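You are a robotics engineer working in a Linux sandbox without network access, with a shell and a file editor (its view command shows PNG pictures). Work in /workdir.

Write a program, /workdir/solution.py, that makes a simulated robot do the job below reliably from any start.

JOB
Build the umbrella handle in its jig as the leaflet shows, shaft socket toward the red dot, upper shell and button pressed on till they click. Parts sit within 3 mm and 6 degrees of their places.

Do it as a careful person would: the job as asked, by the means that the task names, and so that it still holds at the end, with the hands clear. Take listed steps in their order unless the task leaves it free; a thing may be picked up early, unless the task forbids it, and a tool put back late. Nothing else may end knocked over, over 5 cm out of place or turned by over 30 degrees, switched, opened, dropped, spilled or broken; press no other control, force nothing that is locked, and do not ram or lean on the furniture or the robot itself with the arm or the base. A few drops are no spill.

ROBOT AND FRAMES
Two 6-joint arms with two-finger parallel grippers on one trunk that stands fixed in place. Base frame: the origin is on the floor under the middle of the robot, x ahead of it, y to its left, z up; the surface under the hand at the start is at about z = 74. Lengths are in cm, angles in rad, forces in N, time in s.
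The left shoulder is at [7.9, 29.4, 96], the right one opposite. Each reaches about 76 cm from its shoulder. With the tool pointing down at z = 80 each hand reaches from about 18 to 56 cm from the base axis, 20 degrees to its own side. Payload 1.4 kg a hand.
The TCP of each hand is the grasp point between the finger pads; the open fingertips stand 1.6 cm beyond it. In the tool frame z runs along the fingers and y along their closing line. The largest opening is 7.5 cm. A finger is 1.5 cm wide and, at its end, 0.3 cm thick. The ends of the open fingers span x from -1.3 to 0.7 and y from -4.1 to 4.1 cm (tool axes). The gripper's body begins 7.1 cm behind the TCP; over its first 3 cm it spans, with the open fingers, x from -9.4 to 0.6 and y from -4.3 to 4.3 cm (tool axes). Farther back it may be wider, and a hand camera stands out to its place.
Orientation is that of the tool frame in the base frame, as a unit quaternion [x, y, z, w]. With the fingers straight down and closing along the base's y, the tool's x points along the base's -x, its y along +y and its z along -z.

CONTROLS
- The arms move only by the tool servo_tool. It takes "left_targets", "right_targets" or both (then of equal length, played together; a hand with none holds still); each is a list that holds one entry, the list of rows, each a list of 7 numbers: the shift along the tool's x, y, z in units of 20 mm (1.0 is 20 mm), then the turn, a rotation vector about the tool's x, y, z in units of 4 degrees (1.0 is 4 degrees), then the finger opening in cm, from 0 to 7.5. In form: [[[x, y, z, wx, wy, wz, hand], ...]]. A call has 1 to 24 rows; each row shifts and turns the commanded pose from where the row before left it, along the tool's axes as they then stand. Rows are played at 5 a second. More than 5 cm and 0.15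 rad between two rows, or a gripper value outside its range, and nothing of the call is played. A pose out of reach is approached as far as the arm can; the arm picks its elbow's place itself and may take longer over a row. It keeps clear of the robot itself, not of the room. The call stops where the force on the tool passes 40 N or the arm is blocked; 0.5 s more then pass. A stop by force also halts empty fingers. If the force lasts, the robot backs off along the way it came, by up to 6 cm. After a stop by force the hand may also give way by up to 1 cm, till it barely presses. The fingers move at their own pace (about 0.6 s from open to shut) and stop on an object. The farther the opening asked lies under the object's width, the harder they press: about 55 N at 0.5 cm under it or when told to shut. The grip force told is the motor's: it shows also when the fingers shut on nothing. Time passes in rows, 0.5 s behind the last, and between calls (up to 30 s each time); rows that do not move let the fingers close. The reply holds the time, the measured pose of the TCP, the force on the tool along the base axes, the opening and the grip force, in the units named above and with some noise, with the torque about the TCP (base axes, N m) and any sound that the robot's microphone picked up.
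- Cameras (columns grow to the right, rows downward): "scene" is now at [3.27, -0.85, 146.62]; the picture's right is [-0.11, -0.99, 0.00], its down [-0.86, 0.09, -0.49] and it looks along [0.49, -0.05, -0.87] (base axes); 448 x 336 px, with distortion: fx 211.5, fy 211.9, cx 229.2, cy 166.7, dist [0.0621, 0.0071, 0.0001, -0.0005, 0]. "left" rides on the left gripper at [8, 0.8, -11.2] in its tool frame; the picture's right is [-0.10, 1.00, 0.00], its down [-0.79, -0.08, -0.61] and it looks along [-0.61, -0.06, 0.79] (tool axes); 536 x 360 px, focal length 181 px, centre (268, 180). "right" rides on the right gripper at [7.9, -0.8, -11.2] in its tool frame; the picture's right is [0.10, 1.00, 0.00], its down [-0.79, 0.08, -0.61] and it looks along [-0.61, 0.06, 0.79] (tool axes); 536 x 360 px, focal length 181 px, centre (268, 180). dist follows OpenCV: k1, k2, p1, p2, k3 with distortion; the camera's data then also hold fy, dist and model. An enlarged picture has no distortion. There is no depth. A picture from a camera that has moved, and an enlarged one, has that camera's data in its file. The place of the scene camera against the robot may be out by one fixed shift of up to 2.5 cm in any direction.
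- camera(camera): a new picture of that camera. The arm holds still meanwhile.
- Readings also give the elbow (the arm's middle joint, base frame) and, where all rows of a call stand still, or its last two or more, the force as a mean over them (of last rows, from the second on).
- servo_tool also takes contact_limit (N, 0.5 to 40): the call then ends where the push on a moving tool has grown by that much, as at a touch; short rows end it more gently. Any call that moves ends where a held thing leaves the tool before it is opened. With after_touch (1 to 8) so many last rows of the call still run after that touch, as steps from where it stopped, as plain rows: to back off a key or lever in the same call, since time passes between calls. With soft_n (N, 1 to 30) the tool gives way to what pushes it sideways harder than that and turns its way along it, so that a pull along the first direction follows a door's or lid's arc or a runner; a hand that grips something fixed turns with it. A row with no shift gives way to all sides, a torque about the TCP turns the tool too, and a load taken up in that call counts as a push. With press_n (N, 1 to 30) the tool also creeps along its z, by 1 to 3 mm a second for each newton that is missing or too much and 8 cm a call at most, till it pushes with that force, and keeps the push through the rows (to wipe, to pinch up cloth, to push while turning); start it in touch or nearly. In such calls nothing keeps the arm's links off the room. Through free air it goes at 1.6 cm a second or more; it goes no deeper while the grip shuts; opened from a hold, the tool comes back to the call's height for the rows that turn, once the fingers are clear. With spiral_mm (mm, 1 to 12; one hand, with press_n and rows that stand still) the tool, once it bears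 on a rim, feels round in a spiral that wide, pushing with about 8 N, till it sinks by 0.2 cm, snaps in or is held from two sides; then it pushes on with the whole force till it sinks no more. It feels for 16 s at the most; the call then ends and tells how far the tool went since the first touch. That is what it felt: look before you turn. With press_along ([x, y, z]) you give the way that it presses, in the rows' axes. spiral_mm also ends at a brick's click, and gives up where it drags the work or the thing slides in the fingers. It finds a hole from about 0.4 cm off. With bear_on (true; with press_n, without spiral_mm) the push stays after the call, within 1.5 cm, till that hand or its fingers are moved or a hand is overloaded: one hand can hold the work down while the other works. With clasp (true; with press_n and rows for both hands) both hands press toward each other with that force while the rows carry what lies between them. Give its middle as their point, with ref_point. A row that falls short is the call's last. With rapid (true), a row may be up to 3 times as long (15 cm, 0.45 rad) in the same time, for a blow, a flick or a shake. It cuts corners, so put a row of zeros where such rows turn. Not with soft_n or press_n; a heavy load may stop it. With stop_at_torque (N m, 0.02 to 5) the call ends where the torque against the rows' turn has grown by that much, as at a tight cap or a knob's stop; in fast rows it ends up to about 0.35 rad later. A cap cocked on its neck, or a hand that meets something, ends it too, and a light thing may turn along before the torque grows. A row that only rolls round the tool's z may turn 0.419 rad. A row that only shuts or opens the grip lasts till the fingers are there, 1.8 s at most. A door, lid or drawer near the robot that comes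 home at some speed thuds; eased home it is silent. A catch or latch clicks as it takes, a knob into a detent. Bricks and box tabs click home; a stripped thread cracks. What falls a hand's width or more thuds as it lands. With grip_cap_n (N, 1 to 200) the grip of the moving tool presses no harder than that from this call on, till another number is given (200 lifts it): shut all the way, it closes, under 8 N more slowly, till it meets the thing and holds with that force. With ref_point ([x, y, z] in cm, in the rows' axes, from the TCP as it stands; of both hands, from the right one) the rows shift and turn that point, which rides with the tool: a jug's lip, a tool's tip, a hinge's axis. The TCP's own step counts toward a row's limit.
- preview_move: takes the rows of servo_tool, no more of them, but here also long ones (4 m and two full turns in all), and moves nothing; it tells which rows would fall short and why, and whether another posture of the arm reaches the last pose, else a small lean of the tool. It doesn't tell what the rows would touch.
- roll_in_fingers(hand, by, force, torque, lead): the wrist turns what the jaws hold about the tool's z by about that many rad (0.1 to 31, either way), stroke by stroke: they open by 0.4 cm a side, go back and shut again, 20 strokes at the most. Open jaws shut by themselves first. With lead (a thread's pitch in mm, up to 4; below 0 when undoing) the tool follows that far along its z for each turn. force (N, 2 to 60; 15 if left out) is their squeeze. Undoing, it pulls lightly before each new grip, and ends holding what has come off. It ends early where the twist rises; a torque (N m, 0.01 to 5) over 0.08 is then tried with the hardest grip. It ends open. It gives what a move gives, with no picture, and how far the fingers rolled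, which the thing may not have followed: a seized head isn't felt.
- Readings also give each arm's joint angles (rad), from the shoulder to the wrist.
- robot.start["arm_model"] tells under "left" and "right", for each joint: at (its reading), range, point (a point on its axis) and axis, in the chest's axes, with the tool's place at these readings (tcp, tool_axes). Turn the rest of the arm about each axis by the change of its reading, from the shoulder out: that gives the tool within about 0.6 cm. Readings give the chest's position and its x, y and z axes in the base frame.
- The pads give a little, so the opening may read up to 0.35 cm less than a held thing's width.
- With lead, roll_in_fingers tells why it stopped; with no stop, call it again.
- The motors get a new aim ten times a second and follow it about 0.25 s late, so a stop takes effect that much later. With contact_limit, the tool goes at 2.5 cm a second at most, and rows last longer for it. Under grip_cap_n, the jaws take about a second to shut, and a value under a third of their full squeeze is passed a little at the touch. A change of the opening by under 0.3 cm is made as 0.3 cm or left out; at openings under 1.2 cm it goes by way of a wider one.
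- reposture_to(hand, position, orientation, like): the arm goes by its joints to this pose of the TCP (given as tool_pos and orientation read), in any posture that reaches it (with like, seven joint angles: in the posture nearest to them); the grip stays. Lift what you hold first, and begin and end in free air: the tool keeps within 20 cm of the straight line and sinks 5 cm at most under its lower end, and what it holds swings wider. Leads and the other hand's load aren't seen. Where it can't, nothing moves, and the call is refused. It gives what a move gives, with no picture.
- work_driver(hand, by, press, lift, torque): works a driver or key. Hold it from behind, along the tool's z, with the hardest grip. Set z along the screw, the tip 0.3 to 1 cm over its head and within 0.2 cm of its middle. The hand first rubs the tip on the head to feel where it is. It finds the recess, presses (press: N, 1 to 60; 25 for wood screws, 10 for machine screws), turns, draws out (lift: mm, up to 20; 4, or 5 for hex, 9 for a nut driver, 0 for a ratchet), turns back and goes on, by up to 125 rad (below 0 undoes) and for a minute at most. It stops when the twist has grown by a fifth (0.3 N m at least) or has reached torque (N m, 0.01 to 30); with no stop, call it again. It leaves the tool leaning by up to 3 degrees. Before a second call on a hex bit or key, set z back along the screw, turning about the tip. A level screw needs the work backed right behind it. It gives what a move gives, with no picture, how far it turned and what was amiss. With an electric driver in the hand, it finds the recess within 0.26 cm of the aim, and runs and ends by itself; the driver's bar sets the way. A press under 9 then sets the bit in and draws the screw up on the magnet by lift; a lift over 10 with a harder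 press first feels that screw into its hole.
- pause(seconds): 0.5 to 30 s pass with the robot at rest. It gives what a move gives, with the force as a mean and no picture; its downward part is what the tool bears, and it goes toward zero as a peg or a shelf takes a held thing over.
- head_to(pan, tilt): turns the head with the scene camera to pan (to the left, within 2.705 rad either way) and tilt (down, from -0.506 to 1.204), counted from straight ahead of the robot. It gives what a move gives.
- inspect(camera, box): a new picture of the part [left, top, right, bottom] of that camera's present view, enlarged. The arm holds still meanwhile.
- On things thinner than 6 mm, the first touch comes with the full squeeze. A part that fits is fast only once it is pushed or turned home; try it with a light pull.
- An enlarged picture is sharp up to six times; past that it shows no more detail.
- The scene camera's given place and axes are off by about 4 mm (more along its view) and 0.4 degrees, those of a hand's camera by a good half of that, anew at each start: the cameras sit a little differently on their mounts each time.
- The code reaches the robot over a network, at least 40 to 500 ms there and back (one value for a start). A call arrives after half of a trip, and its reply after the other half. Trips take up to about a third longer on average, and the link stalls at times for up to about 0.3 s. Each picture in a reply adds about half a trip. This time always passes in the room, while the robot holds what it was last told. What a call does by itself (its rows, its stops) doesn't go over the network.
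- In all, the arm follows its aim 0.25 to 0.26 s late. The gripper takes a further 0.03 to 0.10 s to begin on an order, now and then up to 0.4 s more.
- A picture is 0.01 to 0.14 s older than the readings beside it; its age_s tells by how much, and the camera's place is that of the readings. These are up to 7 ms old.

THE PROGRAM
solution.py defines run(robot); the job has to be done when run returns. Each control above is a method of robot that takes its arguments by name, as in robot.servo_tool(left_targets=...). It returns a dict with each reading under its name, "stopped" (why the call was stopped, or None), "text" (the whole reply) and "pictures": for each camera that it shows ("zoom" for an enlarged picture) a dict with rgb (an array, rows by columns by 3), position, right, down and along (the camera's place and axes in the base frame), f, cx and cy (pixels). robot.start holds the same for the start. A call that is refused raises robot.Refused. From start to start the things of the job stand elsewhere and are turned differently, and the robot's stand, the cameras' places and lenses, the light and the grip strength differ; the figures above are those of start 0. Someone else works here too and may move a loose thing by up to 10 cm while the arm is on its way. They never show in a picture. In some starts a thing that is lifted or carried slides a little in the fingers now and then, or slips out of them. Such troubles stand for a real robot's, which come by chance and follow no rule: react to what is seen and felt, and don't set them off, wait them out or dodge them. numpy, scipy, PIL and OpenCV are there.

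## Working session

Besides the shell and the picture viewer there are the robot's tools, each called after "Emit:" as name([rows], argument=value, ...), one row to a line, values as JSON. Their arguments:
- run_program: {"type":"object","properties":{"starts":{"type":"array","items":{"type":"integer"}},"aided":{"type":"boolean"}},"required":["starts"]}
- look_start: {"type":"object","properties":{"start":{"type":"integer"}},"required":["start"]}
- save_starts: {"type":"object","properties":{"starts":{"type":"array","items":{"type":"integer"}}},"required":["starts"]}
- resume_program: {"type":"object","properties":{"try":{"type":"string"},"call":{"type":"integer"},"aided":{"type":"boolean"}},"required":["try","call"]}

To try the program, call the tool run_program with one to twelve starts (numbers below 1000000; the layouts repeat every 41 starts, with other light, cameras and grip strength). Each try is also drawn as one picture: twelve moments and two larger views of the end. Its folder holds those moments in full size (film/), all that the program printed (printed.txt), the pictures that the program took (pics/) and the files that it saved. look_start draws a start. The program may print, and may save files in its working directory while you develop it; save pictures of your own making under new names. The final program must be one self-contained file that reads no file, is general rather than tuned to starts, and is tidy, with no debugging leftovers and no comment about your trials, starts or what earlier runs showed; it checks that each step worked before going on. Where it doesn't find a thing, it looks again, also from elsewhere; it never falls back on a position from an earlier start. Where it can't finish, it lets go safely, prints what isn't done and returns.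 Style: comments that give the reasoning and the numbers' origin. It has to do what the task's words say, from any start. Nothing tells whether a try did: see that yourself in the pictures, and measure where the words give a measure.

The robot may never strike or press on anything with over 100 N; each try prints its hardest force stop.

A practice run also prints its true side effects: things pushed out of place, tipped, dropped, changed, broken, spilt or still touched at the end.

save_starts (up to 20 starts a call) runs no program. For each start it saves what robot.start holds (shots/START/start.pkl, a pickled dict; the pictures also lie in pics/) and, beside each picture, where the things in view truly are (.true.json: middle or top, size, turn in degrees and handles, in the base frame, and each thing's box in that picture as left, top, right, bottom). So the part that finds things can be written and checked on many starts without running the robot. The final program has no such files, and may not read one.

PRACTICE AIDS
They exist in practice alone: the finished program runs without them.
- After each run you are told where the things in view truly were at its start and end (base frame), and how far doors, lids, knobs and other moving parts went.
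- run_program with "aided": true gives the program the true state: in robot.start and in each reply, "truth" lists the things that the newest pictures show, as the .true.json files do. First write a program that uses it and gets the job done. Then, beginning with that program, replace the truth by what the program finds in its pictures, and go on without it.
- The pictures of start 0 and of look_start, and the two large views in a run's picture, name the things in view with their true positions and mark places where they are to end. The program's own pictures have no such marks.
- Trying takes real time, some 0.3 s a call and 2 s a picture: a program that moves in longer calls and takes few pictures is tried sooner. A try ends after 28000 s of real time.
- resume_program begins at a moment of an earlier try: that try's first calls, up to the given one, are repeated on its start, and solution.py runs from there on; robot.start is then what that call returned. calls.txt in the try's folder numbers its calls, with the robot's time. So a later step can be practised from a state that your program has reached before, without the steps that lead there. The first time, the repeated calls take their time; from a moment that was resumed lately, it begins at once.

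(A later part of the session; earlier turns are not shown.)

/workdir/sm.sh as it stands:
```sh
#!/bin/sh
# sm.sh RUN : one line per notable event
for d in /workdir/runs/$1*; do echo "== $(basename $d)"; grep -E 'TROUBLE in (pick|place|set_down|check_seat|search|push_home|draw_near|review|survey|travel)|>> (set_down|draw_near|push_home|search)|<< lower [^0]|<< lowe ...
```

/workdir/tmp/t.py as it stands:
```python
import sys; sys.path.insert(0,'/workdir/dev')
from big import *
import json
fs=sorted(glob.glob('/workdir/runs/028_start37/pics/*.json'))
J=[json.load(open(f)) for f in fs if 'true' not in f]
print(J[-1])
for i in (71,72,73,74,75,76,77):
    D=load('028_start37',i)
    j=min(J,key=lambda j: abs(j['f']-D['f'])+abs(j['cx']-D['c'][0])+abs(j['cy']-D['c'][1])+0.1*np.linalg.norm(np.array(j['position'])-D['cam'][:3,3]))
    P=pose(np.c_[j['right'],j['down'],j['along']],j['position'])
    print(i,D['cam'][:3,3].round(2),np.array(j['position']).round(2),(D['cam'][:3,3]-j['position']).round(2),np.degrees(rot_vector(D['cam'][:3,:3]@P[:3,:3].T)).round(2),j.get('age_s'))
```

Emit:
run_program(starts=[77,80,82,89,93,98,99,102,107,112])

```text
start 77: the program ran to its end; ended at 1132 s after 623 calls; force stops 0; side effects: none; picture: runs/045_start77/film.png
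truly, at the start (base frame, cm): blue lower shell middle [38.3, 21.7, 75.2], turned -53.0 degrees; cream shaft socket middle [45.8, 1.0, 75.0], turned -101.0 degrees; white catch middle [40.6, 10.1, 74.5], turned 135.0 degrees; yellow lock block middle [49.0, -2.0, 74.8], turned -122.0 degrees; black strap eye middle [49.7, 20.8, 74.5], turned 148.0 degrees; blue upper shell middle [58.7, -3.1, 75.0], turned -127.0 degrees; red button middle [37.4, -1.5, 74.6], turned 5.0 degrees; blue parts box middle [66.5, -26.9, 76.0], turned -41.0 degrees
truly, at the end (base frame, cm): blue lower shell middle [51.2, 11.0, 76.2], turned -45.0 degrees; cream shaft socket middle [53.8, 8.3, 76.4], turned -45.0 degrees; white catch middle [51.3, 10.8, 76.8], turned -44.0 degrees; yellow lock block middle [49.4, 12.7, 76.2], turned -45.0 degrees; black strap eye middle [47.7, 14.6, 75.9], turned -46.0 degrees; blue upper shell middle [51.2, 11.0, 77.4], turned -45.0 degrees; red button middle [51.0, 11.2, 78.6], turned 65.0 degrees
truly, parts that move: small brown carton left bottom flap turns from 90 (shut) to 0 (open) degrees: 0 at the start, 0 to 0 on the way, 0 at the end; small brown carton front bottom flap turns from 90 (shut) to 0 (open) degrees: 0 at the start, 0 to 0 on the way, 0 at the end; small brown carton left wall turns from 90 (shut) to 0 (open) degrees: 2 at the start, 2 to 2 on the way, 2 at the end; small brown carton left top flap turns from 90 (shut) to 0 (open) degrees: 0 at the start, 0 to 0 on the way, 0 at the end
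upper shell: the upper shell is not where it was
upper shell: the upper shell lies the other way round
The handle is built.
calls 623 clock 1132 real 1648 cpu 106

start 80: the program ran to its end; ended at 1029 s after 669 calls; force stops 0; side effects: none; picture: runs/045_start80/film.png
truly, at the start (base frame, cm): blue lower shell middle [47.6, 24.1, 75.2], turned 151.0 degrees; cream shaft socket middle [50.3, -1.4, 75.0], turned 175.0 degrees; white catch middle [40.5, 9.8, 74.5], turned -170.0 degrees; yellow lock block middle [41.1, -8.8, 74.8], turned -32.0 degrees; black strap eye middle [42.5, 2.6, 74.5], turned 64.0 degrees; blue upper shell middle [69.9, 2.2, 75.0], turned 100.0 degrees; red button middle [42.9, -3.2, 74.6], turned -43.0 degrees; leaflet middle [68.4, 27.3, 87.3], turned -45.0 degrees
truly, at the end (base frame, cm): blue lower shell middle [51.2, 11.0, 76.2], turned -45.0 degrees; cream shaft socket middle [53.8, 8.3, 76.4], turned -45.0 degrees; white catch middle [51.4, 10.8, 76.8], turned -46.0 degrees; yellow lock block middle [49.5, 12.7, 76.2], turned 135.0 degrees; black strap eye middle [47.7, 14.5, 75.9], turned -45.0 degrees; blue upper shell middle [51.2, 11.0, 77.4], turned -45.0 degrees; red button middle [51.0, 11.2, 78.6], turned -40.0 degrees
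truly, parts that move: light switch rocker turns from -7 (shut) to 7 (open) degrees: 7 at the start, 7 to 7 on the way, 7 at the end; small brown carton left bottom flap turns from 90 (shut) to 0 (open) degrees: 0 at the start, 0 to 0 on the way, 0 at the end; small brown carton front bottom flap turns from 90 (shut) to 0 (open) degrees: 0 at the start, 0 to 0 on the way, 0 at the end; small brown carton left wall turns from 90 (shut) to 0 (open) degrees: 2 at the start, 2 to 2 on the way, 2 at the end; small brown carton left top flap turns from 90 (shut) to 0 (open) degrees: 0 at the start, 0 to 0 on the way, 0 at the end
The handle is built.
calls 669 clock 1029 real 1561 cpu 129

start 82: the program ran to its end; ended at 1064 s after 543 calls; force stops 0; side effects: none; picture: runs/045_start82/film.png
truly, at the start (base frame, cm): blue lower shell middle [39.1, 14.7, 75.2], turned -83.0 degrees; cream shaft socket middle [57.9, -17.4, 75.0], turned -81.0 degrees; steel spring middle [32.9, 13.7, 74.4], turned 82.0 degrees; white catch middle [40.3, 4.7, 74.5], turned 95.0 degrees; yellow lock block middle [41.3, -6.4, 74.8], turned -123.0 degrees; black strap eye middle [48.1, -6.3, 74.5], turned 150.0 degrees; blue upper shell middle [38.1, -15.7, 75.0], turned 112.0 degrees; red button middle [31.6, 1.4, 74.6], turned -105.0 degrees; blue parts box middle [38.0, -31.0, 76.0], turned -86.0 degrees; yellow parts box middle [48.0, -31.0, 76.0], turned -93.0 degrees; green parts box middle [58.0, -31.0, 76.0], turned -88.0 degrees; leaflet middle [70.9, 6.2, 87.3], turned -89.0 degrees
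truly, at the end (base frame, cm): blue lower shell middle [54.0, 6.5, 76.2], turned -90.0 degrees; cream shaft socket middle [53.9, 2.7, 76.4], turned -91.0 degrees; white catch middle [54.0, 6.2, 76.8], turned -86.0 degrees; yellow lock block middle [53.9, 8.9, 76.2], turned -90.0 degrees; black strap eye middle [54.0, 11.4, 75.9], turned -91.0 degrees; blue upper shell middle [54.0, 6.5, 77.4], turned -90.0 degrees; red button middle [54.0, 6.8, 78.6], turned -19.0 degrees; small brown carton left bottom flap middle [39.0, -51.5, 74.9], turned to 0.0 degrees (shut 90.0, open 0.0); small brown carton front bottom flap middle [38.6, -55.0, 74.2], turned to 0.0 degrees (shut 90.0, open 0.0); blue parts box middle [38.0, -31.0, 76.0], turned -86.0 degrees; small brown carton back bottom flap middle [38.6, -72.0, 75.2], turned to 0.0 degrees (shut 90.0, open 0.0); small brown carton left wall middle [48.0, -51.5, 74.9], turned to 2.0 degrees (shut 90.0, open 0.0); small brown carton middle [48.0, -55.0, 74.2], turned -90.0 degrees
truly, parts that move: small brown carton left bottom flap turns from 90 (shut) to 0 (open) degrees: 0 at the start, 0 to 0 on the way, 0 at the end; small brown carton front bottom flap turns from 90 (shut) to 0 (open) degrees: 0 at the start, 0 to 0 on the way, 0 at the end; small brown carton left wall turns from 90 (shut) to 0 (open) degrees: 2 at the start, 2 to 2 on the way, 2 at the end; small brown carton left top flap turns from 90 (shut) to 0 (open) degrees: 0 at the start, 0 to 0 on the way, 0 at the end; small brown carton back bottom flap turns from 90 (shut) to 0 (open) degrees: 0 at the start, 0 to 0 on the way, 0 at the end; small brown carton front top flap turns from 90 (shut) to 0 (open) degrees: 0 at the start, 0 to 0 on the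 way, 0 at the end
The handle is built.
calls 543 clock 1064 real 1466 cpu 85

start 89: the program ran to its end; ended at 1260 s after 793 calls; force stops 0; side effects: none; picture: runs/045_start89/film.png
truly, at the start (base frame, cm): blue lower shell middle [25.3, 19.4, 75.2], turned 138.0 degrees; cream shaft socket middle [34.3, 12.0, 75.0], turned 7.0 degrees; white catch middle [32.9, 20.6, 74.5], turned 26.0 degrees; yellow lock block middle [20.1, 17.3, 74.8], turned 148.0 degrees; black strap eye middle [54.4, 2.7, 74.5], turned 85.0 degrees; blue upper shell middle [49.3, -3.7, 75.0], turned 130.0 degrees; red button middle [36.9, 4.9, 74.6], turned 2.0 degrees; leaflet middle [58.5, 32.5, 87.3], turned -47.0 degrees; blue parts box middle [59.4, -19.8, 76.0], turned -41.0 degrees
truly, at the end (base frame, cm): blue lower shell middle [44.2, 18.0, 76.2], turned -45.0 degrees; cream shaft socket middle [46.9, 15.4, 76.4], turned -45.0 degrees; white catch middle [44.3, 17.9, 76.8], turned -44.0 degrees; yellow lock block middle [42.5, 19.8, 76.2], turned -45.0 degrees; black strap eye middle [40.7, 21.6, 75.9], turned -45.0 degrees; blue upper shell middle [44.2, 18.0, 77.4], turned -46.0 degrees; red button middle [44.0, 18.2, 78.6], turned 11.0 degrees
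truly, parts that move: small brown carton left bottom flap turns from 90 (shut) to 0 (open) degrees: 0 at the start, 0 to 0 on the way, 0 at the end; small brown carton front bottom flap turns from 90 (shut) to 0 (open) degrees: 0 at the start, 0 to 0 on the way, 0 at the end; small brown carton left wall turns from 90 (shut) to 0 (open) degrees: 2 at the start, 2 to 2 on the way, 2 at the end; small brown carton left top flap turns from 90 (shut) to 0 (open) degrees: 0 at the start, 0 to 0 on the way, 0 at the end
lock block: the lock block does not sit
lock block: the lock block is not where it was
button: the button is not where it was
button: the button does not sit
The handle is built.
calls 793 clock 1260 real 1896 cpu 148

start 93: the program ran to its end; ended at 1223 s after 622 calls; force stops 0; side effects: none; picture: runs/045_start93/film.png
truly, at the start (base frame, cm): blue lower shell middle [43.1, 18.6, 75.2], turned 142.0 degrees; cream shaft socket middle [46.9, -9.3, 75.0], turned 171.0 degrees; white catch middle [42.8, 1.1, 74.5], turned -8.0 degrees; yellow lock block middle [30.1, 18.4, 74.8], turned 101.0 degrees; black strap eye middle [35.7, 9.9, 74.5], turned 45.0 degrees; blue upper shell middle [46.0, -18.1, 75.0], turned -146.0 degrees; red button middle [30.6, -12.4, 74.6], turned -151.0 degrees; blue parts box middle [33.0, -36.0, 76.0], turned -86.0 degrees; yellow parts box middle [43.0, -36.0, 76.0], turned -93.0 degrees; green parts box middle [53.0, -36.0, 76.0], turned -88.0 degrees; leaflet middle [72.4, 1.5, 87.3], turned -90.0 degrees
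truly, at the end (base frame, cm): blue lower shell middle [49.0, 1.5, 76.2], turned -90.0 degrees; cream shaft socket middle [48.9, -2.2, 76.4], turned -90.0 degrees; white catch middle [48.9, 1.3, 76.8], turned -92.0 degrees; yellow lock block middle [49.0, 4.0, 76.2], turned 90.0 degrees; black strap eye middle [49.0, 6.5, 75.9], turned -88.0 degrees; blue upper shell middle [49.0, 1.5, 77.4], turned -90.0 degrees; red button middle [49.0, 1.8, 78.6], turned -132.0 degrees; small brown carton left bottom flap middle [34.0, -56.5, 74.9], turned to 0.0 degrees (shut 90.0, open 0.0); small brown carton front bottom flap middle [33.6, -60.0, 74.2], turned to 0.0 degrees (shut 90.0, open 0.0); blue parts box middle [33.0, -36.0, 76.0], turned -86.0 degrees; small brown carton left wall middle [43.0, -56.5, 74.9], turned to 2.0 degrees (shut 90.0, open 0.0); small brown carton middle [43.0, -60.0, 74.2], turned -90.0 degrees; yellow parts box middle [43.0, -36.0, 76.0], turned -93.0 degrees; small brown carton back bottom flap middle [33.6, -77.0, 75.2], turned to 0.0 degrees (shut 90.0, open 0.0); small brown carton left top flap middle [52.0, -56.5, 74.9], turned to 0.0 degrees (shut 90.0, open 0.0)
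truly, parts that move: small brown carton left bottom flap turns from 90 (shut) to 0 (open) degrees: 0 at the start, 0 to 0 on the way, 0 at the end; small brown carton left wall turns from 90 (shut) to 0 (open) degrees: 2 at the start, 2 to 2 on the way, 2 at the end; small brown carton front bottom flap turns from 90 (shut) to 0 (open) degrees: 0 at the start, 0 to 0 on the way, 0 at the end; small brown carton left top flap turns from 90 (shut) to 0 (open) degrees: 0 at the start, 0 to 0 on the way, 0 at the end; small brown carton back bottom flap turns from 90 (shut) to 0 (open) degrees: 0 at the start, 0 to 0 on the way, 0 at the end; small brown carton front top flap turns from 90 (shut) to 0 (open) degrees: 0 at the start, 0 to 0 on the way, 0 at the end
lower shell: the lower shell sits too badly in the fingers
The handle is built.
calls 622 clock 1223 real 1761 cpu 101

start 98: the program ran to its end; ended at 793 s after 507 calls; force stops 0; side effects: none; picture: runs/045_start98/film.png
truly, at the start (base frame, cm): blue lower shell middle [40.6, 16.8, 75.2], turned -33.0 degrees; cream shaft socket middle [41.9, 7.0, 75.0], turned 94.0 degrees; steel spring middle [35.5, 7.7, 74.4], turned 143.0 degrees; white catch middle [38.1, -3.0, 74.5], turned 1.0 degrees; yellow lock block middle [32.5, 18.6, 74.8], turned 71.0 degrees; black strap eye middle [43.9, 0.8, 74.5], turned 95.0 degrees; blue upper shell middle [55.0, -16.1, 75.0], turned 148.0 degrees; red button middle [44.1, -3.7, 74.6], turned -20.0 degrees; blue parts box middle [38.0, -31.0, 76.0], turned -86.0 degrees; yellow parts box middle [48.0, -31.0, 76.0], turned -93.0 degrees; green parts box middle [58.0, -31.0, 76.0], turned -88.0 degrees; leaflet middle [73.8, 2.6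, 87.3], turned -90.0 degrees
truly, at the end (base frame, cm): blue lower shell middle [54.0, 6.5, 76.2], turned -90.0 degrees; cream shaft socket middle [54.1, 2.7, 76.4], turned -90.0 degrees; white catch middle [54.1, 6.3, 76.8], turned -86.0 degrees; yellow lock block middle [54.1, 8.9, 76.2], turned 90.0 degrees; black strap eye middle [54.0, 11.5, 75.9], turned -89.0 degrees; blue upper shell middle [54.0, 6.5, 77.4], turned -90.0 degrees; red button middle [54.0, 6.8, 78.6], turned 8.0 degrees; small brown carton left bottom flap middle [39.0, -51.5, 74.9], turned to 0.0 degrees (shut 90.0, open 0.0); small brown carton front bottom flap middle [38.6, -55.0, 74.2], turned to 0.0 degrees (shut 90.0, open 0.0); blue parts box middle [38.0, -31.0, 76.0], turned -86.0 degrees; small brown carton back bottom flap middle [38.6, -72.0, 75.2], turned to 0.0 degrees (shut 90.0, open 0.0); small brown carton left wall middle [48.0, -51.5, 74.9], turned to 2.0 degrees (shut 90.0, open 0.0); small brown carton middle [48.0, -55.0, 74.2], turned -90.0 degrees
truly, parts that move: small brown carton left bottom flap turns from 90 (shut) to 0 (open) degrees: 0 at the start, 0 to 0 on the way, 0 at the end; small brown carton front bottom flap turns from 90 (shut) to 0 (open) degrees: 0 at the start, 0 to 0 on the way, 0 at the end; small brown carton left wall turns from 90 (shut) to 0 (open) degrees: 2 at the start, 2 to 2 on the way, 2 at the end; small brown carton left top flap turns from 90 (shut) to 0 (open) degrees: 0 at the start, 0 to 0 on the way, 0 at the end; small brown carton front top flap turns from 90 (shut) to 0 (open) degrees: 0 at the start, 0 to 0 on the way, 0 at the end; small brown carton back bottom flap turns from 90 (shut) to 0 (open) degrees: 0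 at the start, 0 to 0 on the way, 0 at the end
The handle is built.
calls 507 clock 793 real 1223 cpu 84

start 99: the program ran to its end; ended at 1286 s after 632 calls; force stops 0; side effects: none; picture: runs/045_start99/film.png
truly, at the start (base frame, cm): blue lower shell middle [35.3, 20.6, 75.2], turned -28.0 degrees; cream shaft socket middle [55.7, 9.9, 75.0], turned 129.0 degrees; steel spring middle [50.6, 8.7, 74.4], turned 100.0 degrees; white catch middle [55.0, 0.3, 74.5], turned -105.0 degrees; yellow lock block middle [70.1, 4.8, 74.8], turned -153.0 degrees; black strap eye middle [39.3, 8.3, 74.5], turned -171.0 degrees; blue upper shell middle [28.8, 12.5, 75.0], turned 106.0 degrees; red button middle [46.5, 3.8, 74.6], turned 113.0 degrees; leaflet middle [62.4, 34.2, 87.3], turned -43.0 degrees
truly, at the end (base frame, cm): blue lower shell middle [47.7, 21.6, 76.2], turned -45.0 degrees; cream shaft socket middle [50.4, 18.9, 76.4], turned -44.0 degrees; white catch middle [47.8, 21.4, 76.8], turned -46.0 degrees; black strap eye middle [44.1, 25.1, 75.9], turned -45.0 degrees; blue upper shell middle [47.7, 21.6, 77.4], turned -46.0 degrees; red button middle [47.5, 21.8, 78.6], turned 106.0 degrees
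truly, parts that move: small brown carton left bottom flap turns from 90 (shut) to 0 (open) degrees: 0 at the start, 0 to 0 on the way, 0 at the end; small brown carton front bottom flap turns from 90 (shut) to 0 (open) degrees: 0 at the start, 0 to 0 on the way, 0 at the end; small brown carton left wall turns from 90 (shut) to 0 (open) degrees: 2 at the start, 2 to 2 on the way, 2 at the end; small brown carton left top flap turns from 90 (shut) to 0 (open) degrees: 0 at the start, 0 to 0 on the way, 0 at the end
lower shell: the lower shell is not where it was
The handle is built.
calls 632 clock 1286 real 1800 cpu 121

start 102: the program ran to its end; ended at 1162 s after 744 calls; force stops 0; side effects: none; picture: runs/045_start102/film.png
truly, at the start (base frame, cm): blue lower shell middle [37.8, 8.3, 75.2], turned -176.0 degrees; cream shaft socket middle [42.2, 1.2, 75.0], turned 13.0 degrees; white catch middle [44.2, 19.5, 74.5], turned 91.0 degrees; yellow lock block middle [44.0, -4.0, 74.8], turned 175.0 degrees; black strap eye middle [55.0, 17.8, 74.5], turned 151.0 degrees; blue upper shell middle [64.8, -7.5, 75.0], turned -137.0 degrees; red button middle [71.6, -12.5, 74.6], turned 146.0 degrees; leaflet middle [71.3, 21.7, 87.3], turned -45.0 degrees
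truly, at the end (base frame, cm): blue lower shell middle [54.7, 7.4, 76.2], turned -45.0 degrees; cream shaft socket middle [57.3, 4.8, 76.4], turned -45.0 degrees; white catch middle [54.9, 7.3, 76.8], turned -46.0 degrees; yellow lock block middle [53.0, 9.2, 76.3], turned 135.0 degrees; black strap eye middle [51.3, 10.9, 75.9], turned -45.0 degrees; blue upper shell middle [54.7, 7.4, 77.4], turned -45.0 degrees; red button middle [54.5, 7.6, 78.6], turned 137.0 degrees
truly, parts that move: small brown carton left bottom flap turns from 90 (shut) to 0 (open) degrees: 0 at the start, 0 to 0 on the way, 0 at the end; small brown carton front bottom flap turns from 90 (shut) to 0 (open) degrees: 0 at the start, 0 to 0 on the way, 0 at the end; small brown carton left wall turns from 90 (shut) to 0 (open) degrees: 2 at the start, 2 to 2 on the way, 2 at the end; small brown carton left top flap turns from 90 (shut) to 0 (open) degrees: 0 at the start, 0 to 0 on the way, 0 at the end; small brown carton front top flap turns from 90 (shut) to 0 (open) degrees: 0 at the start, 0 to 0 on the way, 0 at the end
lock block: the left arm was stopped: stopped in row 5 (left hand): the held thing left the tool; the commanded pose is now the measured one
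button: the button is not where it was
The handle is built.
calls 744 clock 1162 real 1742 cpu 148

start 107: the program ran to its end; ended at 1827 s after 688 calls; force stops 0; side effects: none; picture: runs/045_start107/film.png
truly, at the start (base frame, cm): blue lower shell middle [32.2, 14.3, 75.2], turned -85.0 degrees; cream shaft socket middle [37.9, 5.5, 75.0], turned -109.0 degrees; steel spring middle [19.6, 13.3, 74.4], turned 52.0 degrees; white catch middle [45.9, 4.3, 74.5], turned -153.0 degrees; yellow lock block middle [49.9, -12.0, 74.8], turned 20.0 degrees; black strap eye middle [46.3, -1.4, 74.5], turned 62.0 degrees; blue upper shell middle [56.2, 7.0, 75.0], turned -6.0 degrees; red button middle [68.4, 1.8, 74.6], turned 162.0 degrees; blue parts box middle [59.4, -19.8, 76.0], turned -41.0 degrees; leaflet middle [57.9, 32.1, 87.3], turned -44.0 degrees; yellow parts box middle [66.5, -12.7, 76.0], turned -48.0 degrees
truly, at the end (base frame, cm): blue lower shell middle [44.1, 18.0, 76.2], turned -45.0 degrees; cream shaft socket middle [46.8, 15.4, 76.4], turned -45.0 degrees; white catch middle [45.9, 4.3, 74.5], turned -153.0 degrees; yellow lock block middle [42.5, 19.7, 76.2], turned 135.0 degrees; black strap eye middle [40.6, 21.6, 75.9], turned -45.0 degrees; blue upper shell middle [56.2, 7.0, 75.0], turned -6.0 degrees
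truly, parts that move: small brown carton left bottom flap turns from 90 (shut) to 0 (open) degrees: 0 at the start, 0 to 0 on the way, 0 at the end; small brown carton front bottom flap turns from 90 (shut) to 0 (open) degrees: 0 at the start, 0 to 0 on the way, 0 at the end; small brown carton left wall turns from 90 (shut) to 0 (open) degrees: 2 at the start, 2 to 2 on the way, 2 at the end; small brown carton left top flap turns from 90 (shut) to 0 (open) degrees: 0 at the start, 0 to 0 on the way, 0 at the end
spring: the spring does not sit
spring: the spring is not where it was
spring: the fingers are held up over the spring
spring: the spring is not where it was
Giving up: the spring is nowhere in sight
Not in place: spring, catch, upper shell, button
calls 688 clock 1827 real 2366 cpu 396

start 112: the program ran to its end; ended at 1143 s after 625 calls; force stops 0; side effects: none; picture: runs/045_start112/film.png
truly, at the start (base frame, cm): blue lower shell middle [41.6, -17.4, 75.2], turned -160.0 degrees; cream shaft socket middle [67.7, -25.9, 75.0], turned -179.0 degrees; steel spring middle [37.0, 7.5, 74.4], turned -98.0 degrees; white catch middle [54.5, 3.3, 74.5], turned 112.0 degrees; yellow lock block middle [29.8, 1.7, 74.8], turned 174.0 degrees; black strap eye middle [51.2, -12.9, 74.5], turned 86.0 degrees; blue upper shell middle [62.2, -14.8, 75.0], turned 61.0 degrees; red button middle [37.0, -4.2, 74.6], turned -44.0 degrees; blue parts box middle [66.5, -41.0, 76.0], turned -41.0 degrees; leaflet middle [74.2, 5.8, 87.3], turned -45.0 degrees
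truly, at the end (base frame, cm): blue lower shell middle [51.2, -3.2, 76.2], turned -45.0 degrees; cream shaft socket middle [53.9, -5.9, 76.4], turned -44.0 degrees; white catch middle [51.3, -3.3, 76.8], turned -44.0 degrees; yellow lock block middle [49.4, -1.5, 76.2], turned 135.0 degrees; black strap eye middle [47.6, 0.4, 75.9], turned -45.0 degrees; blue upper shell middle [51.2, -3.2, 77.4], turned -46.0 degrees; red button middle [51.0, -3.0, 78.6], turned 115.0 degrees
truly, parts that move: light switch rocker turns from -7 (shut) to 7 (open) degrees: 7 at the start, 7 to 7 on the way, 7 at the end; small brown carton left wall turns from 90 (shut) to 0 (open) degrees: 2 at the start, 2 to 2 on the way, 2 at the end; small brown carton left top flap turns from 90 (shut) to 0 (open) degrees: 0 at the start, 0 to 0 on the way, 0 at the end; small brown carton left bottom flap turns from 90 (shut) to 0 (open) degrees: 0 at the start, 0 to 0 on the way, 0 at the end; small brown carton front bottom flap turns from 90 (shut) to 0 (open) degrees: 0 at the start, 0 to 0 on the way, 0 at the end
The handle is built.
calls 625 clock 1143 real 1635 cpu 104
```

```bash
cd /workdir; ./sm.sh 045_start107; ./sm.sh 045_start89; ./sm.sh 045_start102; ./sm.sh 045_start93;  ./sm.sh 045_start77
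```

```text
== 045_start107
50 |0|;97 lower 0.51;99 sweep False 0.04
104 |1|
146 |2|
197 |3|
254 |4|;308 check_seat False;321 pick the spring is not where it was;326 search spring;430 pick the fingers are held up over the spring;436 draw_near spring left [44.5 21.7 77.5];441 draw_near the spring is not where it was;446 search spring;
== 045_start89
50 |0|;68 set_down lower shell left;81 lower 0.14;125 lower 0.26;127 sweep False 0.01;148 lower 0.18;150 lower 0.79;152 sweep False 0.03
157 |1|
195 |2|;213 set_down strap eye left;228 lower 0.23;276 lower 0.92;278 sweep True -0.5
287 |3|;320 lower 0.12;333 check_seat False;342 pick the lock block is not where it was;347 search lock block
429 |4|
476 |5|
526 |6|;558 set_down upper shell left;572 lower 0.34;622 lower 0.14;631 snap@14N
637 |7|;643 pick the button is not where it was;648 search button;708 lower 0.25;732 check_seat False;785 snap@11N;
== 045_start102
48 |0|;67 set_down lower shell left;131 lower 0.58;133 sweep False -0.04;156 lower 0.58;158 sweep False 0.04;191 lower 0.52;193 sweep False 0.05
198 |1|
254 |2|;275 set_down strap eye left
343 |3|;363 servo_tool left {} STOP stopped in row 5 (left hand): the held thing left the tool; the commanded pose is ;363 travel the left arm was stopped: stopped in row 5 (left hand): the held thing left the tool; the commanded;363 place the left arm was stopped: stopped in row 5 (left hand): the held thing left the tool; the commanded ;370 search lock block
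433 |4|
480 |5|
525 |6|;559 set_down upper shell right;574 lower 0.36;630 snap@12N
636 |7|;647 pick the button is not where it was;652 search button;658 draw_near button right [ 72.  -11.   76.3];683 lower 0.39;728 lower 0.11;734 snap@8N;
== 045_start93
50 |0|;67 place the lower shell sits too badly in the fingers;70 set_down lower shell left;83 lower 0.16;144 lower 0.58;146 sweep False 0.05
151 |1|
204 |2|
255 |3|
300 |4|
352 |5|
405 |6|;435 set_down upper shell right;447 lower 0.32;499 lower 0.95;500 sweep True -0.26;506 lower 0.16;514 snap@13N
520 |7|;577 push_home button;607 lower 0.97;615 snap@14N;
== 045_start77
48 |0|;94 lower 0.54;96 sweep False 0.05
101 |1|
140 |2|;160 set_down strap eye left;173 lower 0.13
223 |3|
270 |4|
316 |5|;334 set_down catch left;349 lower 0.2
400 |6|;421 pick the upper shell is not where it was;426 search upper shell;434 pick the upper shell lies the other way round;457 set_down upper shell right;468 lower 0.5;521 lower 0.12;528 snap@11N
534 |7|;588 push_home button;611 lower 1.01;616 snap@9N;
```

```bash
cd /workdir; awk '/CHECKPOINT 4/{f=1} f' runs/045_start107/log.txt | head -125 | cut -c1-215
```

```text
[ 254   395.5] CHECKPOINT 4 254
[ 254   395.5] >> install spring
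[ 254   395.5] >> plan spring
[ 254   395.5] >> pick spring right w1.05 grip pitch 45 cost 1.7
[ 256   407.1] >> travel right [19.6 13.7 79.9]
[ 260   424.2]  grip 2.45 gap 2.52 moved [0.08 0.14 0.16]
[ 261   424.2] #136 right spring       ok  sup 0.76 col 0.75 share 1.00 chi  10.5 d 16 off [-0.571 -0.796  0.234] [-1.   0.4  0.3] 
[ 261   424.2] >> is_reversed right spring
[ 261   424.2] << is_reversed False
[ 262   426.7]  gl r [19.66 13.54 78.39] r-a [0.2  0.16 0.45] dq [ 0 -8 -7  4  5  3] F [0.72, 0.84, 0.56] gap 2.52 
[ 263   426.7] #137 right spring       ok  sup 0.78 col 0.69 share 1.00 chi   0.9 d 16 off [-0.48   0.012 -0.115] [-0.   0.  -0.4] 
[ 264   428.9]  gl r [19.57 13.6  76.43] r-a [0.07 0.19 0.29] dq [ 1 -2 -8  5  0  0] F [-0.06, -0.35, 0.57] gap 2.52 
[ 265   428.9] #138 right spring       ok  sup 0.80 col 0.67 share 1.00 chi   0.3 d 15 off [-0.293 -0.059 -0.086] [-0.  -0.  -0.4] 
[ 266   430.6]  gl r [19.44 13.34 75.99] r-a [-0.02  0.1   0.23] dq [ 1 -6  1 -1  1  5] F [-0.38, -0.23, -0.07] gap 2.52 
[ 267   430.6] #139 right spring       ok  sup 0.80 col 0.64 share 1.00 chi   0.0 d 15 off [-0.264 -0.021 -0.064] [-0.   0.  -0.3] 
[ 268   432.6]     servo_tool right {'grip_cap_n': 40}   [] pos [19.92, 12.8, 76.75] F [1.02, 0.76, 0.26] gap 0.96 36.5
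[ 268   432.6]  grip 0.05 gap 0.96 moved [-0.08  0.1   0.11]
[ 269   433.4]  gl r [19.38 13.61 76.46] r-a [-0.02 -0.02 -0.05] dq [ 0  0  1 -1  0 -2] F None gap 0.96 
[ 270   435.1]  gl r [19.35 13.59 77.63] r-a [-0.04 -0.04 -0.39] dq [ 0  9  0 -4  0  0] F [-0.08, -0.33, -0.82] gap 0.96 
[ 271   435.1] #140 right spring       ok  sup 0.81 col 0.60 share 0.77 chi   2.1 d 15 off [-0.606 -0.038 -0.047] [ 1.  -0.1 -0.1] 
[ 271   435.1] >> place spring right
[ 271   435.1] >> travel right [43.1 18.6 80.9]
[ 274   444.9] #141 right spring       ok  sup 0.82 col 0.80 share 0.91 chi   1.8 d 14 off [ 0.331 -0.002  0.055] [0.4 0.  0.4] 
[ 275   444.9] #142 right jig          ok  sup 0.99 col 0.65 share 0.62 chi   2.9 d 15 off [0.044 0.173 0.02 ] [ 0.1  0.4 -0.2] 
[ 276   444.9] #143 right lower shell  ok  sup 0.69 col 0.67 share 0.64 chi   3.6 d 15 off [-0.03   0.073  0.016] [ 0.1  0.  -0.2] 
[ 276   444.9] #144 right spring       ok  sup 0.90 col 0.78 share 0.82 chi   0.7 d 15 off [-0.022 -0.007 -0.013] [0.1 0.  0.5] 
[ 276   444.9]    watch rel [-0.543 -0.38   3.965] [  0.4  -0.6 -87.9]
[ 277   447.9]  gl r [42.9  18.77 80.12] r-a [-0.34  0.07  0.13] dq [ 5 -4  0 11  0  0] F [-2.08, -3.01, 0.81] gap 0.96 rel [-0.288 -0.193  2.829] [ -0.3  -0.3 -89.7]
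[ 278   447.9] #145 right lower shell  ok  sup 0.75 col 0.63 share 0.66 chi   0.3 d 15 off [-0.022  0.006  0.002] [-0.   0.1 -0.1] 
[ 278   447.9] #146 right spring       ok  sup 0.82 col 0.79 share 0.90 chi   0.4 d 14 off [0.281 0.022 0.076] [ 0.2 -0.2 -0.1] 
[ 278   447.9]    watch rel [-0.266 -0.213  2.834] [ -0.2  -0.6 -89.7]
[ 279   449.6]  gl r [43.23 18.76 79.95] r-a [-0.23  0.09  0.18] dq [ 3 -1 -8 17  0  1] F [-0.71, -0.49, 0.39] gap 0.96 rel [-0.042  0.01   2.668] [ -0.2  -0.3 -90. ]
[ 280   449.6] #147 right lower shell  ok  sup 0.74 col 0.62 share 0.64 chi   0.1 d 15 off [ 0.008 -0.006 -0.007] [-0.   0.  -0.1] 
[ 280   449.6] #148 right spring       ok  sup 0.92 col 0.74 share 0.85 chi   0.1 d 15 off [0.055 0.002 0.011] [-0.  -0.2  0.5] 
[ 280   449.6]    watch rel [-0.053  0.013  2.672] [ -0.3  -0.4 -89.5]
[ 281   451.2]  gl r [43.34 18.89 79.84] r-a [-0.12  0.25  0.28] dq [ 4 -2 -6  5  0  0] F [1.43, 2.07, -0.07] gap 0.96 rel [-0.052  0.208  2.568] [  0.3   0.2 -89.7]
[ 282   451.2] #149 right lower shell  ok  sup 0.80 col 0.61 share 0.66 chi   0.1 d 15 off [-0.011  0.009  0.017] [-0.  0.  0.] 
[ 282   451.2] #150 right spring       ok  sup 0.88 col 0.70 share 0.77 chi   0.7 d 15 off [-0.781 -0.047 -0.185] [-0.   0.1 -0.2] 
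[ 282   451.2]    watch rel [-0.039  0.185  2.563] [  0.4   0.3 -89.8]
[ 283   452.8]  gl r [43.32 18.8  79.67] r-a [-0.09  0.26  0.34] dq [ 4 -3 -3  1  2  3] F [-0.35, -0.28, 0.32] gap 0.96 rel [-0.001  0.112  2.406] [  0.3   0.4 -90.1]
[ 284   452.8] #151 right lower shell  ok  sup 0.78 col 0.60 share 0.66 chi   0.2 d 15 off [-0.007  0.011  0.017] [ 0.  0. -0.] 
[ 284   452.8] #152 right spring       ok  sup 0.85 col 0.76 share 0.89 chi   0.3 d 14 off [0.214 0.017 0.049] [ 0.2 -0.   0.2] 
[ 284   452.8]    watch rel [0.007 0.09  2.387] [  0.5   0.2 -89.9]
[ 285   454.5]  gl r [43.22 18.72 79.44] r-a [-0.17  0.21  0.35] dq [ 4 -8  5 -3  2  2] F [1.04, 1.43, -0.01] gap 0.96 rel [-0.012 -0.042  2.179] [  0.4   0.1 -89.9]
[ 286   454.5] #153 right lower shell  ok  sup 0.79 col 0.63 share 0.63 chi   0.5 d 15 off [-0.041 -0.01  -0.011] [-0.   0.1 -0. ] 
[ 286   454.5] #154 right spring       ok  sup 0.90 col 0.78 share 0.77 chi   0.7 d 15 off [-0.46  -0.035 -0.11 ] [-0.3 -0.1 -0. ] 
[ 286   454.5]    watch rel [ 0.02  -0.022  2.191] [  0.1   0.3 -89.9]
[ 287   456.2]  gl r [43.27 18.67 79.29] r-a [-0.15  0.15  0.41] dq [  3 -10   6  -2   0   1] F [-0.65, -0.46, 0.14] gap 0.96 rel [ 0.061 -0.036  2.031] [ -0.1   0.2 -89.9]
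[ 288   456.2] #155 right lower shell  ok  sup 0.78 col 0.64 share 0.62 chi   0.4 d 15 off [ 0.028 -0.01  -0.017] [-0.   0.  -0.1] 
[ 288   456.2] #156 right spring       ok  sup 0.84 col 0.76 share 0.81 chi   0.1 d 15 off [-0.117 -0.004 -0.029] [-0.1 -0.   0.1] 
[ 288   456.2]    watch rel [ 0.035 -0.032  2.049] [ -0.1   0.3 -89.7]
[ 289   457.8]  gl r [43.3  18.81 79.16] r-a [-0.11  0.23  0.48] dq [ 3 -7 -4  7 -1  3] F [-1.92, -2.29, 0.69] gap 0.96 rel [-0.014  0.073  1.898] [ -0.2   0.2 -89.9]
[ 290   457.8] #157 right lower shell  ok  sup 0.78 col 0.61 share 0.62 chi   0.4 d 15 off [-0.044  0.01   0.006] [0. 0. 0.] 
[ 290   457.8] #158 right spring       ok  sup 0.77 col 0.78 share 0.85 chi   0.1 d 15 off [0.018 0.001 0.008] [-0.   0.1  0.1] 
[ 290   457.8]    watch rel [0.029 0.063 1.895] [ -0.2   0.2 -89.8]
[ 291   459.4]  gl r [43.35 18.76 79.03] r-a [-0.04  0.22  0.58] dq [ 2 -7 -7 11 -1  3] F [-0.19, 0.05, 1.03] gap 0.96 rel [0.056 0.066 1.777] [ -0.2   0.2 -89.8]
[ 292   460.6]  gl r [43.3  18.76 78.82] r-a [-0.03  0.22  0.59] dq [ 1 -7 -7 11 -2  2] F [0.16, 0.27, 0.6] gap 0.96 rel [0.02  0.033 1.569] [ -0.2   0.2 -89.8]
[ 293   461.8]  gl r [43.26 18.78 78.54] r-a [-0.05  0.24  0.61] dq [  2  -6 -12  17   0   3] F [0.4, 0.15, 0.6] gap 0.96 rel [-0.021  0.018  1.288] [ -0.3   0.1 -89.8]
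[ 293   461.8] << lower 0.0
[ 294   461.8] #159 right lower shell  ok  sup 0.77 col 0.64 share 0.60 chi   0.4 d 15 off [-0.022 -0.047 -0.029] [-0.1  0.   0. ] 
[ 294   461.8] #160 right spring       ok  sup 0.76 col 0.66 share 0.73 chi   0.1 d 15 off [-0.136 -0.009 -0.034] [ 0.   0.2 -0. ] 
[ 294   461.8]    watch rel [-0.002  0.067  1.316] [ -0.    0.3 -89.9]
[ 294   461.8] >> let_go right
[ 295   463.6]  grip 2.06 gap 2.07 moved [-0.14 -0.07 -0.14]
[ 296   464.4]  gl r [43.18 18.81 78.57] r-a [-0.1  -0.08 -0.26] dq [  0   0  11 -11   0   0] F None gap 2.07 
[ 297   466.8]  gl r [43.16 18.77 81.25] r-a [-0.13 -0.13 -0.58] dq [  0   4  13 -13  -2   0] F [0.53, 0.44, -1.05] gap 2.07 
[ 297   466.8] >> check_seat spring right
[ 298   466.8] #161 right jig          ok  sup 0.91 col 0.73 share 0.64 chi   3.4 d 15 off [-0.135  0.15   0.068] [0.2 0.1 0.1] 
[ 299   466.8] #162 right lower shell  BAD sup 0.47 col 0.58 share 0.60 chi   0.2 d 15 off [ 0.009  0.005 -0.003] [ 0. -0.  0.] 
[ 300   466.8] #163 right lower shell  ok  sup 0.74 col 0.71 share 0.60 chi   1.4 d 15 off [ 0.024 -0.171 -0.027] [-0.2  0.1 -0.1] 
[ 300   466.8]    watch rel [-0.049  0.036  1.191] [  0.1   0.2 -89.7]
[ 300   466.8] #164 right spring       BAD sup 0.00 col 0.00 share 0.00 chi   0.2 d 15 off [0.129 0.002 0.036] [0.6 0.3 0.1] 
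[ 300   466.8] #165 right spring       ok  sup 0.97 col 0.00 share 0.84 chi  23.5 d 16 off [-0.693  0.955  0.503] [  0.2 -23.8  -1.1] 
[ 300   466.8]    misfit spring 4.77 [0.987 0.198 0.766] [-18.6 -18.9 -89.7]
[ 300   466.8] >> travel right [38.5 18.2 82.9]
[ 302   475.8]  grip 7.5 gap 7.47 moved [ 0.03 -0.02  0.  ]
[ 303   475.8] #166 right jig          ok  sup 0.97 col 0.84 share 0.58 chi   0.9 d 17 off [-0.121 -0.032  0.035] [-0.   0.   0.3] 
[ 304   475.8] #167 right lower shell  ok  sup 0.81 col 0.76 share 0.69 chi  12.0 d 17 off [0.018 0.081 0.035] [0.2 0.1 0.2] 
[ 304   475.8]    watch rel [0.986 0.195 0.763] [-18.6 -19.1 -89.6]
[ 304   475.8] #168 right spring       BAD sup 0.63 col 0.02 share 1.00 chi  18.5 d 15 off [0.937 0.177 0.822] [ 0.7  0.6 -4.1] 
[ 304   475.8] #169 right spring       BAD sup 0.55 col 0.03 share 1.00 chi  15.5 d 14 off [0.978 1.095 1.181] [-2.5 -2.3 -0.3] 
[ 304   475.8]    misfit spring 4.79 [0.986 0.195 0.763] [-18.6 -19.1 -89.6]
[ 304   475.8] >> travel right [43.8 15.5 83.6]
[ 307   486.0] #170 right jig          ok  sup 0.97 col 0.85 share 0.60 chi   0.5 d 18 off [ 0.21  -0.025 -0.059] [-0.1 -0.1 -0.2] 
[ 308   486.0] #171 right lower shell  ok  sup 0.86 col 0.72 share 0.69 chi   4.1 d 18 off [0.016 0.025 0.017] [0.  0.1 0. ] 
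[ 308   486.0]    watch rel [0.986 0.194 0.762] [-18.6 -19.1 -89.6]
[ 308   486.0] #172 right spring       BAD sup 0.74 col 0.00 share 0.40 chi  12.2 d 17 off [ 0.736 -0.945  0.074] [-1.1  0.2  0.1] 
[ 308   486.0] #173 right spring       BAD sup 0.72 col 0.15 share 1.00 chi  13.0 d 17 off [ 0.45  -1.03   0.044] [6.  2.9 1.7] 
[ 308   486.0]    misfit spring 4.8 [0.986 0.194 0.762] [-18.6 -19.1 -89.6]
[ 308   486.0] << check_seat False
[ 308   486.0]    misfit spring 4.8 [0.986 0.194 0.762] [-18.6 -19.1 -89.6]
[ 308   486.0] >> recover spring
[ 308   486.0] >> recheck_arms 
[ 308   486.0] >> misses_jig right
[ 308   486.0] >> travel right [45.8 10.4 85.9]
[ 310   490.9] #174 right jig          ok  sup 0.99 col 0.85 share 0.72 chi   0.9 d 22 off [ 0.009  0.013 -0.149] [-0.1 -0.  -0. ] 
[ 310   490.9] << misses_jig False
[ 310   490.9] >> review 
[ 310   490.9] >> travel right [45.6 13.  81.5]
[ 311   494.4] >> check_seat lower shell right
[ 312   494.4] #175 right jig          ok  sup 0.93 col 0.84 share 0.56 chi   1.9 d 17 off [-0.303 -0.085 -0.095] [-0.1  0.   0.3] 
[ 313   494.4] #176 right jig          ok  sup 0.96 col 0.68 share 0.35 chi   2.0 d 17 off [ 0.016  0.022 -0.038] [ 0.  -0.1 -0. ] 
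[ 313   494.4]    watch rel [-0.005 -0.046 -0.048] [-0.   0.1  0. ]
[ 313   494.4] #177 right lower shell  ok  sup 0.88 col 0.84 share 0.77 chi   0.4 d 17 off [ 0.011 -0.046 -0.01 ] [0.1 0.2 0.1] 
[ 313   494.4]    misfit lower shell 0.2 [ 0.011 -0.045 -0.011] [0.1 0.2 0.1]
[ 313   494.4] << check_seat True
[ 313   494.4] >> plan spring
[ 313   494.4] >> pick spring left w1.05 LOOSE pitch 48 cost 9.7
[ 316   517.5] >> travel left [42.5 21.8 80.1]
[ 319   529.8]  grip 1.75 gap 1.59 moved [0.01 0.04 0.01]
[ 320   529.8] #178 left  spring       BAD sup 0.45 col 0.10 share 0.89 chi   9.0 d 16 off [ 0.553 -1.162  1.29 ] [-3.5 11.1 -2.4] 
[ 321   529.8] #179 left  spring       BAD sup 0.43 col 0.08 share 0.92 chi   6.9 d 17 off [ 0.491 -0.547  1.18 ] [-2.3 10.3 -0.2] 
[ 321   529.8] << TROUBLE in pick the spring is not where it was
[ 321   529.8] >> recover spring
[ 322   531.5]  gl l [42.56 21.9  80.03] r-a [-0.1   0.06 -0.33] dq [ -1   7   6 -13   0  -1] F None gap 1.59 
[ 323   533.7]  gl l [42.58 21.93 82.37] r-a [-0.07  0.09 -0.49] dq [ -2  13   4 -11   0  -1] F [-0.45, -0.07, -0.99] gap 1.59 
[ 323   533.7] >> recheck_arms 
[ 323   533.7] >> misses_jig left
[ 323   533.7] >> travel left [41.9 20.7 89.1]
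[ 325   540.3]  grip 7.5 gap 7.47 moved [-0.03 -0.02 -0.02]
[ 326   540.3] #180 left  jig          ok  sup 0.91 col 0.78 share 0.69 chi   0.3 d 22 off [ 0.058 -0.039  0.058] [ 0.  -0.1 -0.1] 
[ 326   540.3] << misses_jig False
[ 326   540.3] >> search spring
[ 326   540.3] >> scan spring
[ 326   540.3] >> travel left [35.4 12.5 81.9]
```

```bash
cd /workdir/dev; cat big.py | head -50; rm -f ../tmp/a.png; python big.py 045_start107 152,156,158,160,163,165,167,171 4 1; ls ../tmp/a.png
```

```text
from t import *
import sol
def shape(n): return FINGERS[n] if isinstance(n,int) else JIG.solid if n=="JIG_SOLID" else getattr(sol,n)
def load(run,i):
    run=sorted(glob.glob('/workdir/runs/'+run+'*'))[0]
    D=pickle.load(open(f'{run}/ov/{i:03d}.pkl','rb')); D['pic']=Picture(np.float32(D['col']),D['f'],D['c'])
    D['shape']=shape(D['part']); D['oth']=[(shape(n),w) for n,w in D['others']]; return D
def draw(D,s=1.5,T=None,allb=True,gain=180,gamma=1):
    im=bgr(D['pic'],gain)
    if gamma!=1: im=np.uint8(255*(im/255)**gamma)
    im=cv2.resize(im,None,fx=s,fy=s,interpolation=cv2.INTER_CUBIC)
    bodies=[(D['shape'],D['fit'] if T is None else T)]+D['oth']
    for k,(sh,w) in enumerate(bodies if allb else bodies[:1]):
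        e=Edges(D['pic'],sh,w,[b for b in bodies if b[1] is not w])
        for (u,v) in (e.pixels+0.5)*s-0.5: cv2.circle(im,(int(round(u)),int(round(v))),1 if k==0 else 0,(0,255,0) if k==0 else (0,0,255),-1)
    return im
if __name__=='__main__':
    ims=[draw(load(sys.argv[1],int(i)),float(sys.argv[4]) if len(sys.argv)>4 else 1.5) for i in sys.argv[2].split(',')]
    if os.path.exists('/workdir/tmp/a.png'): os.remove('/workdir/tmp/a.png')
    mont(ims,'/workdir/tmp/a.png',int(sys.argv[3]) if len(sys.argv)>3 else 2)
../tmp/a.png
```

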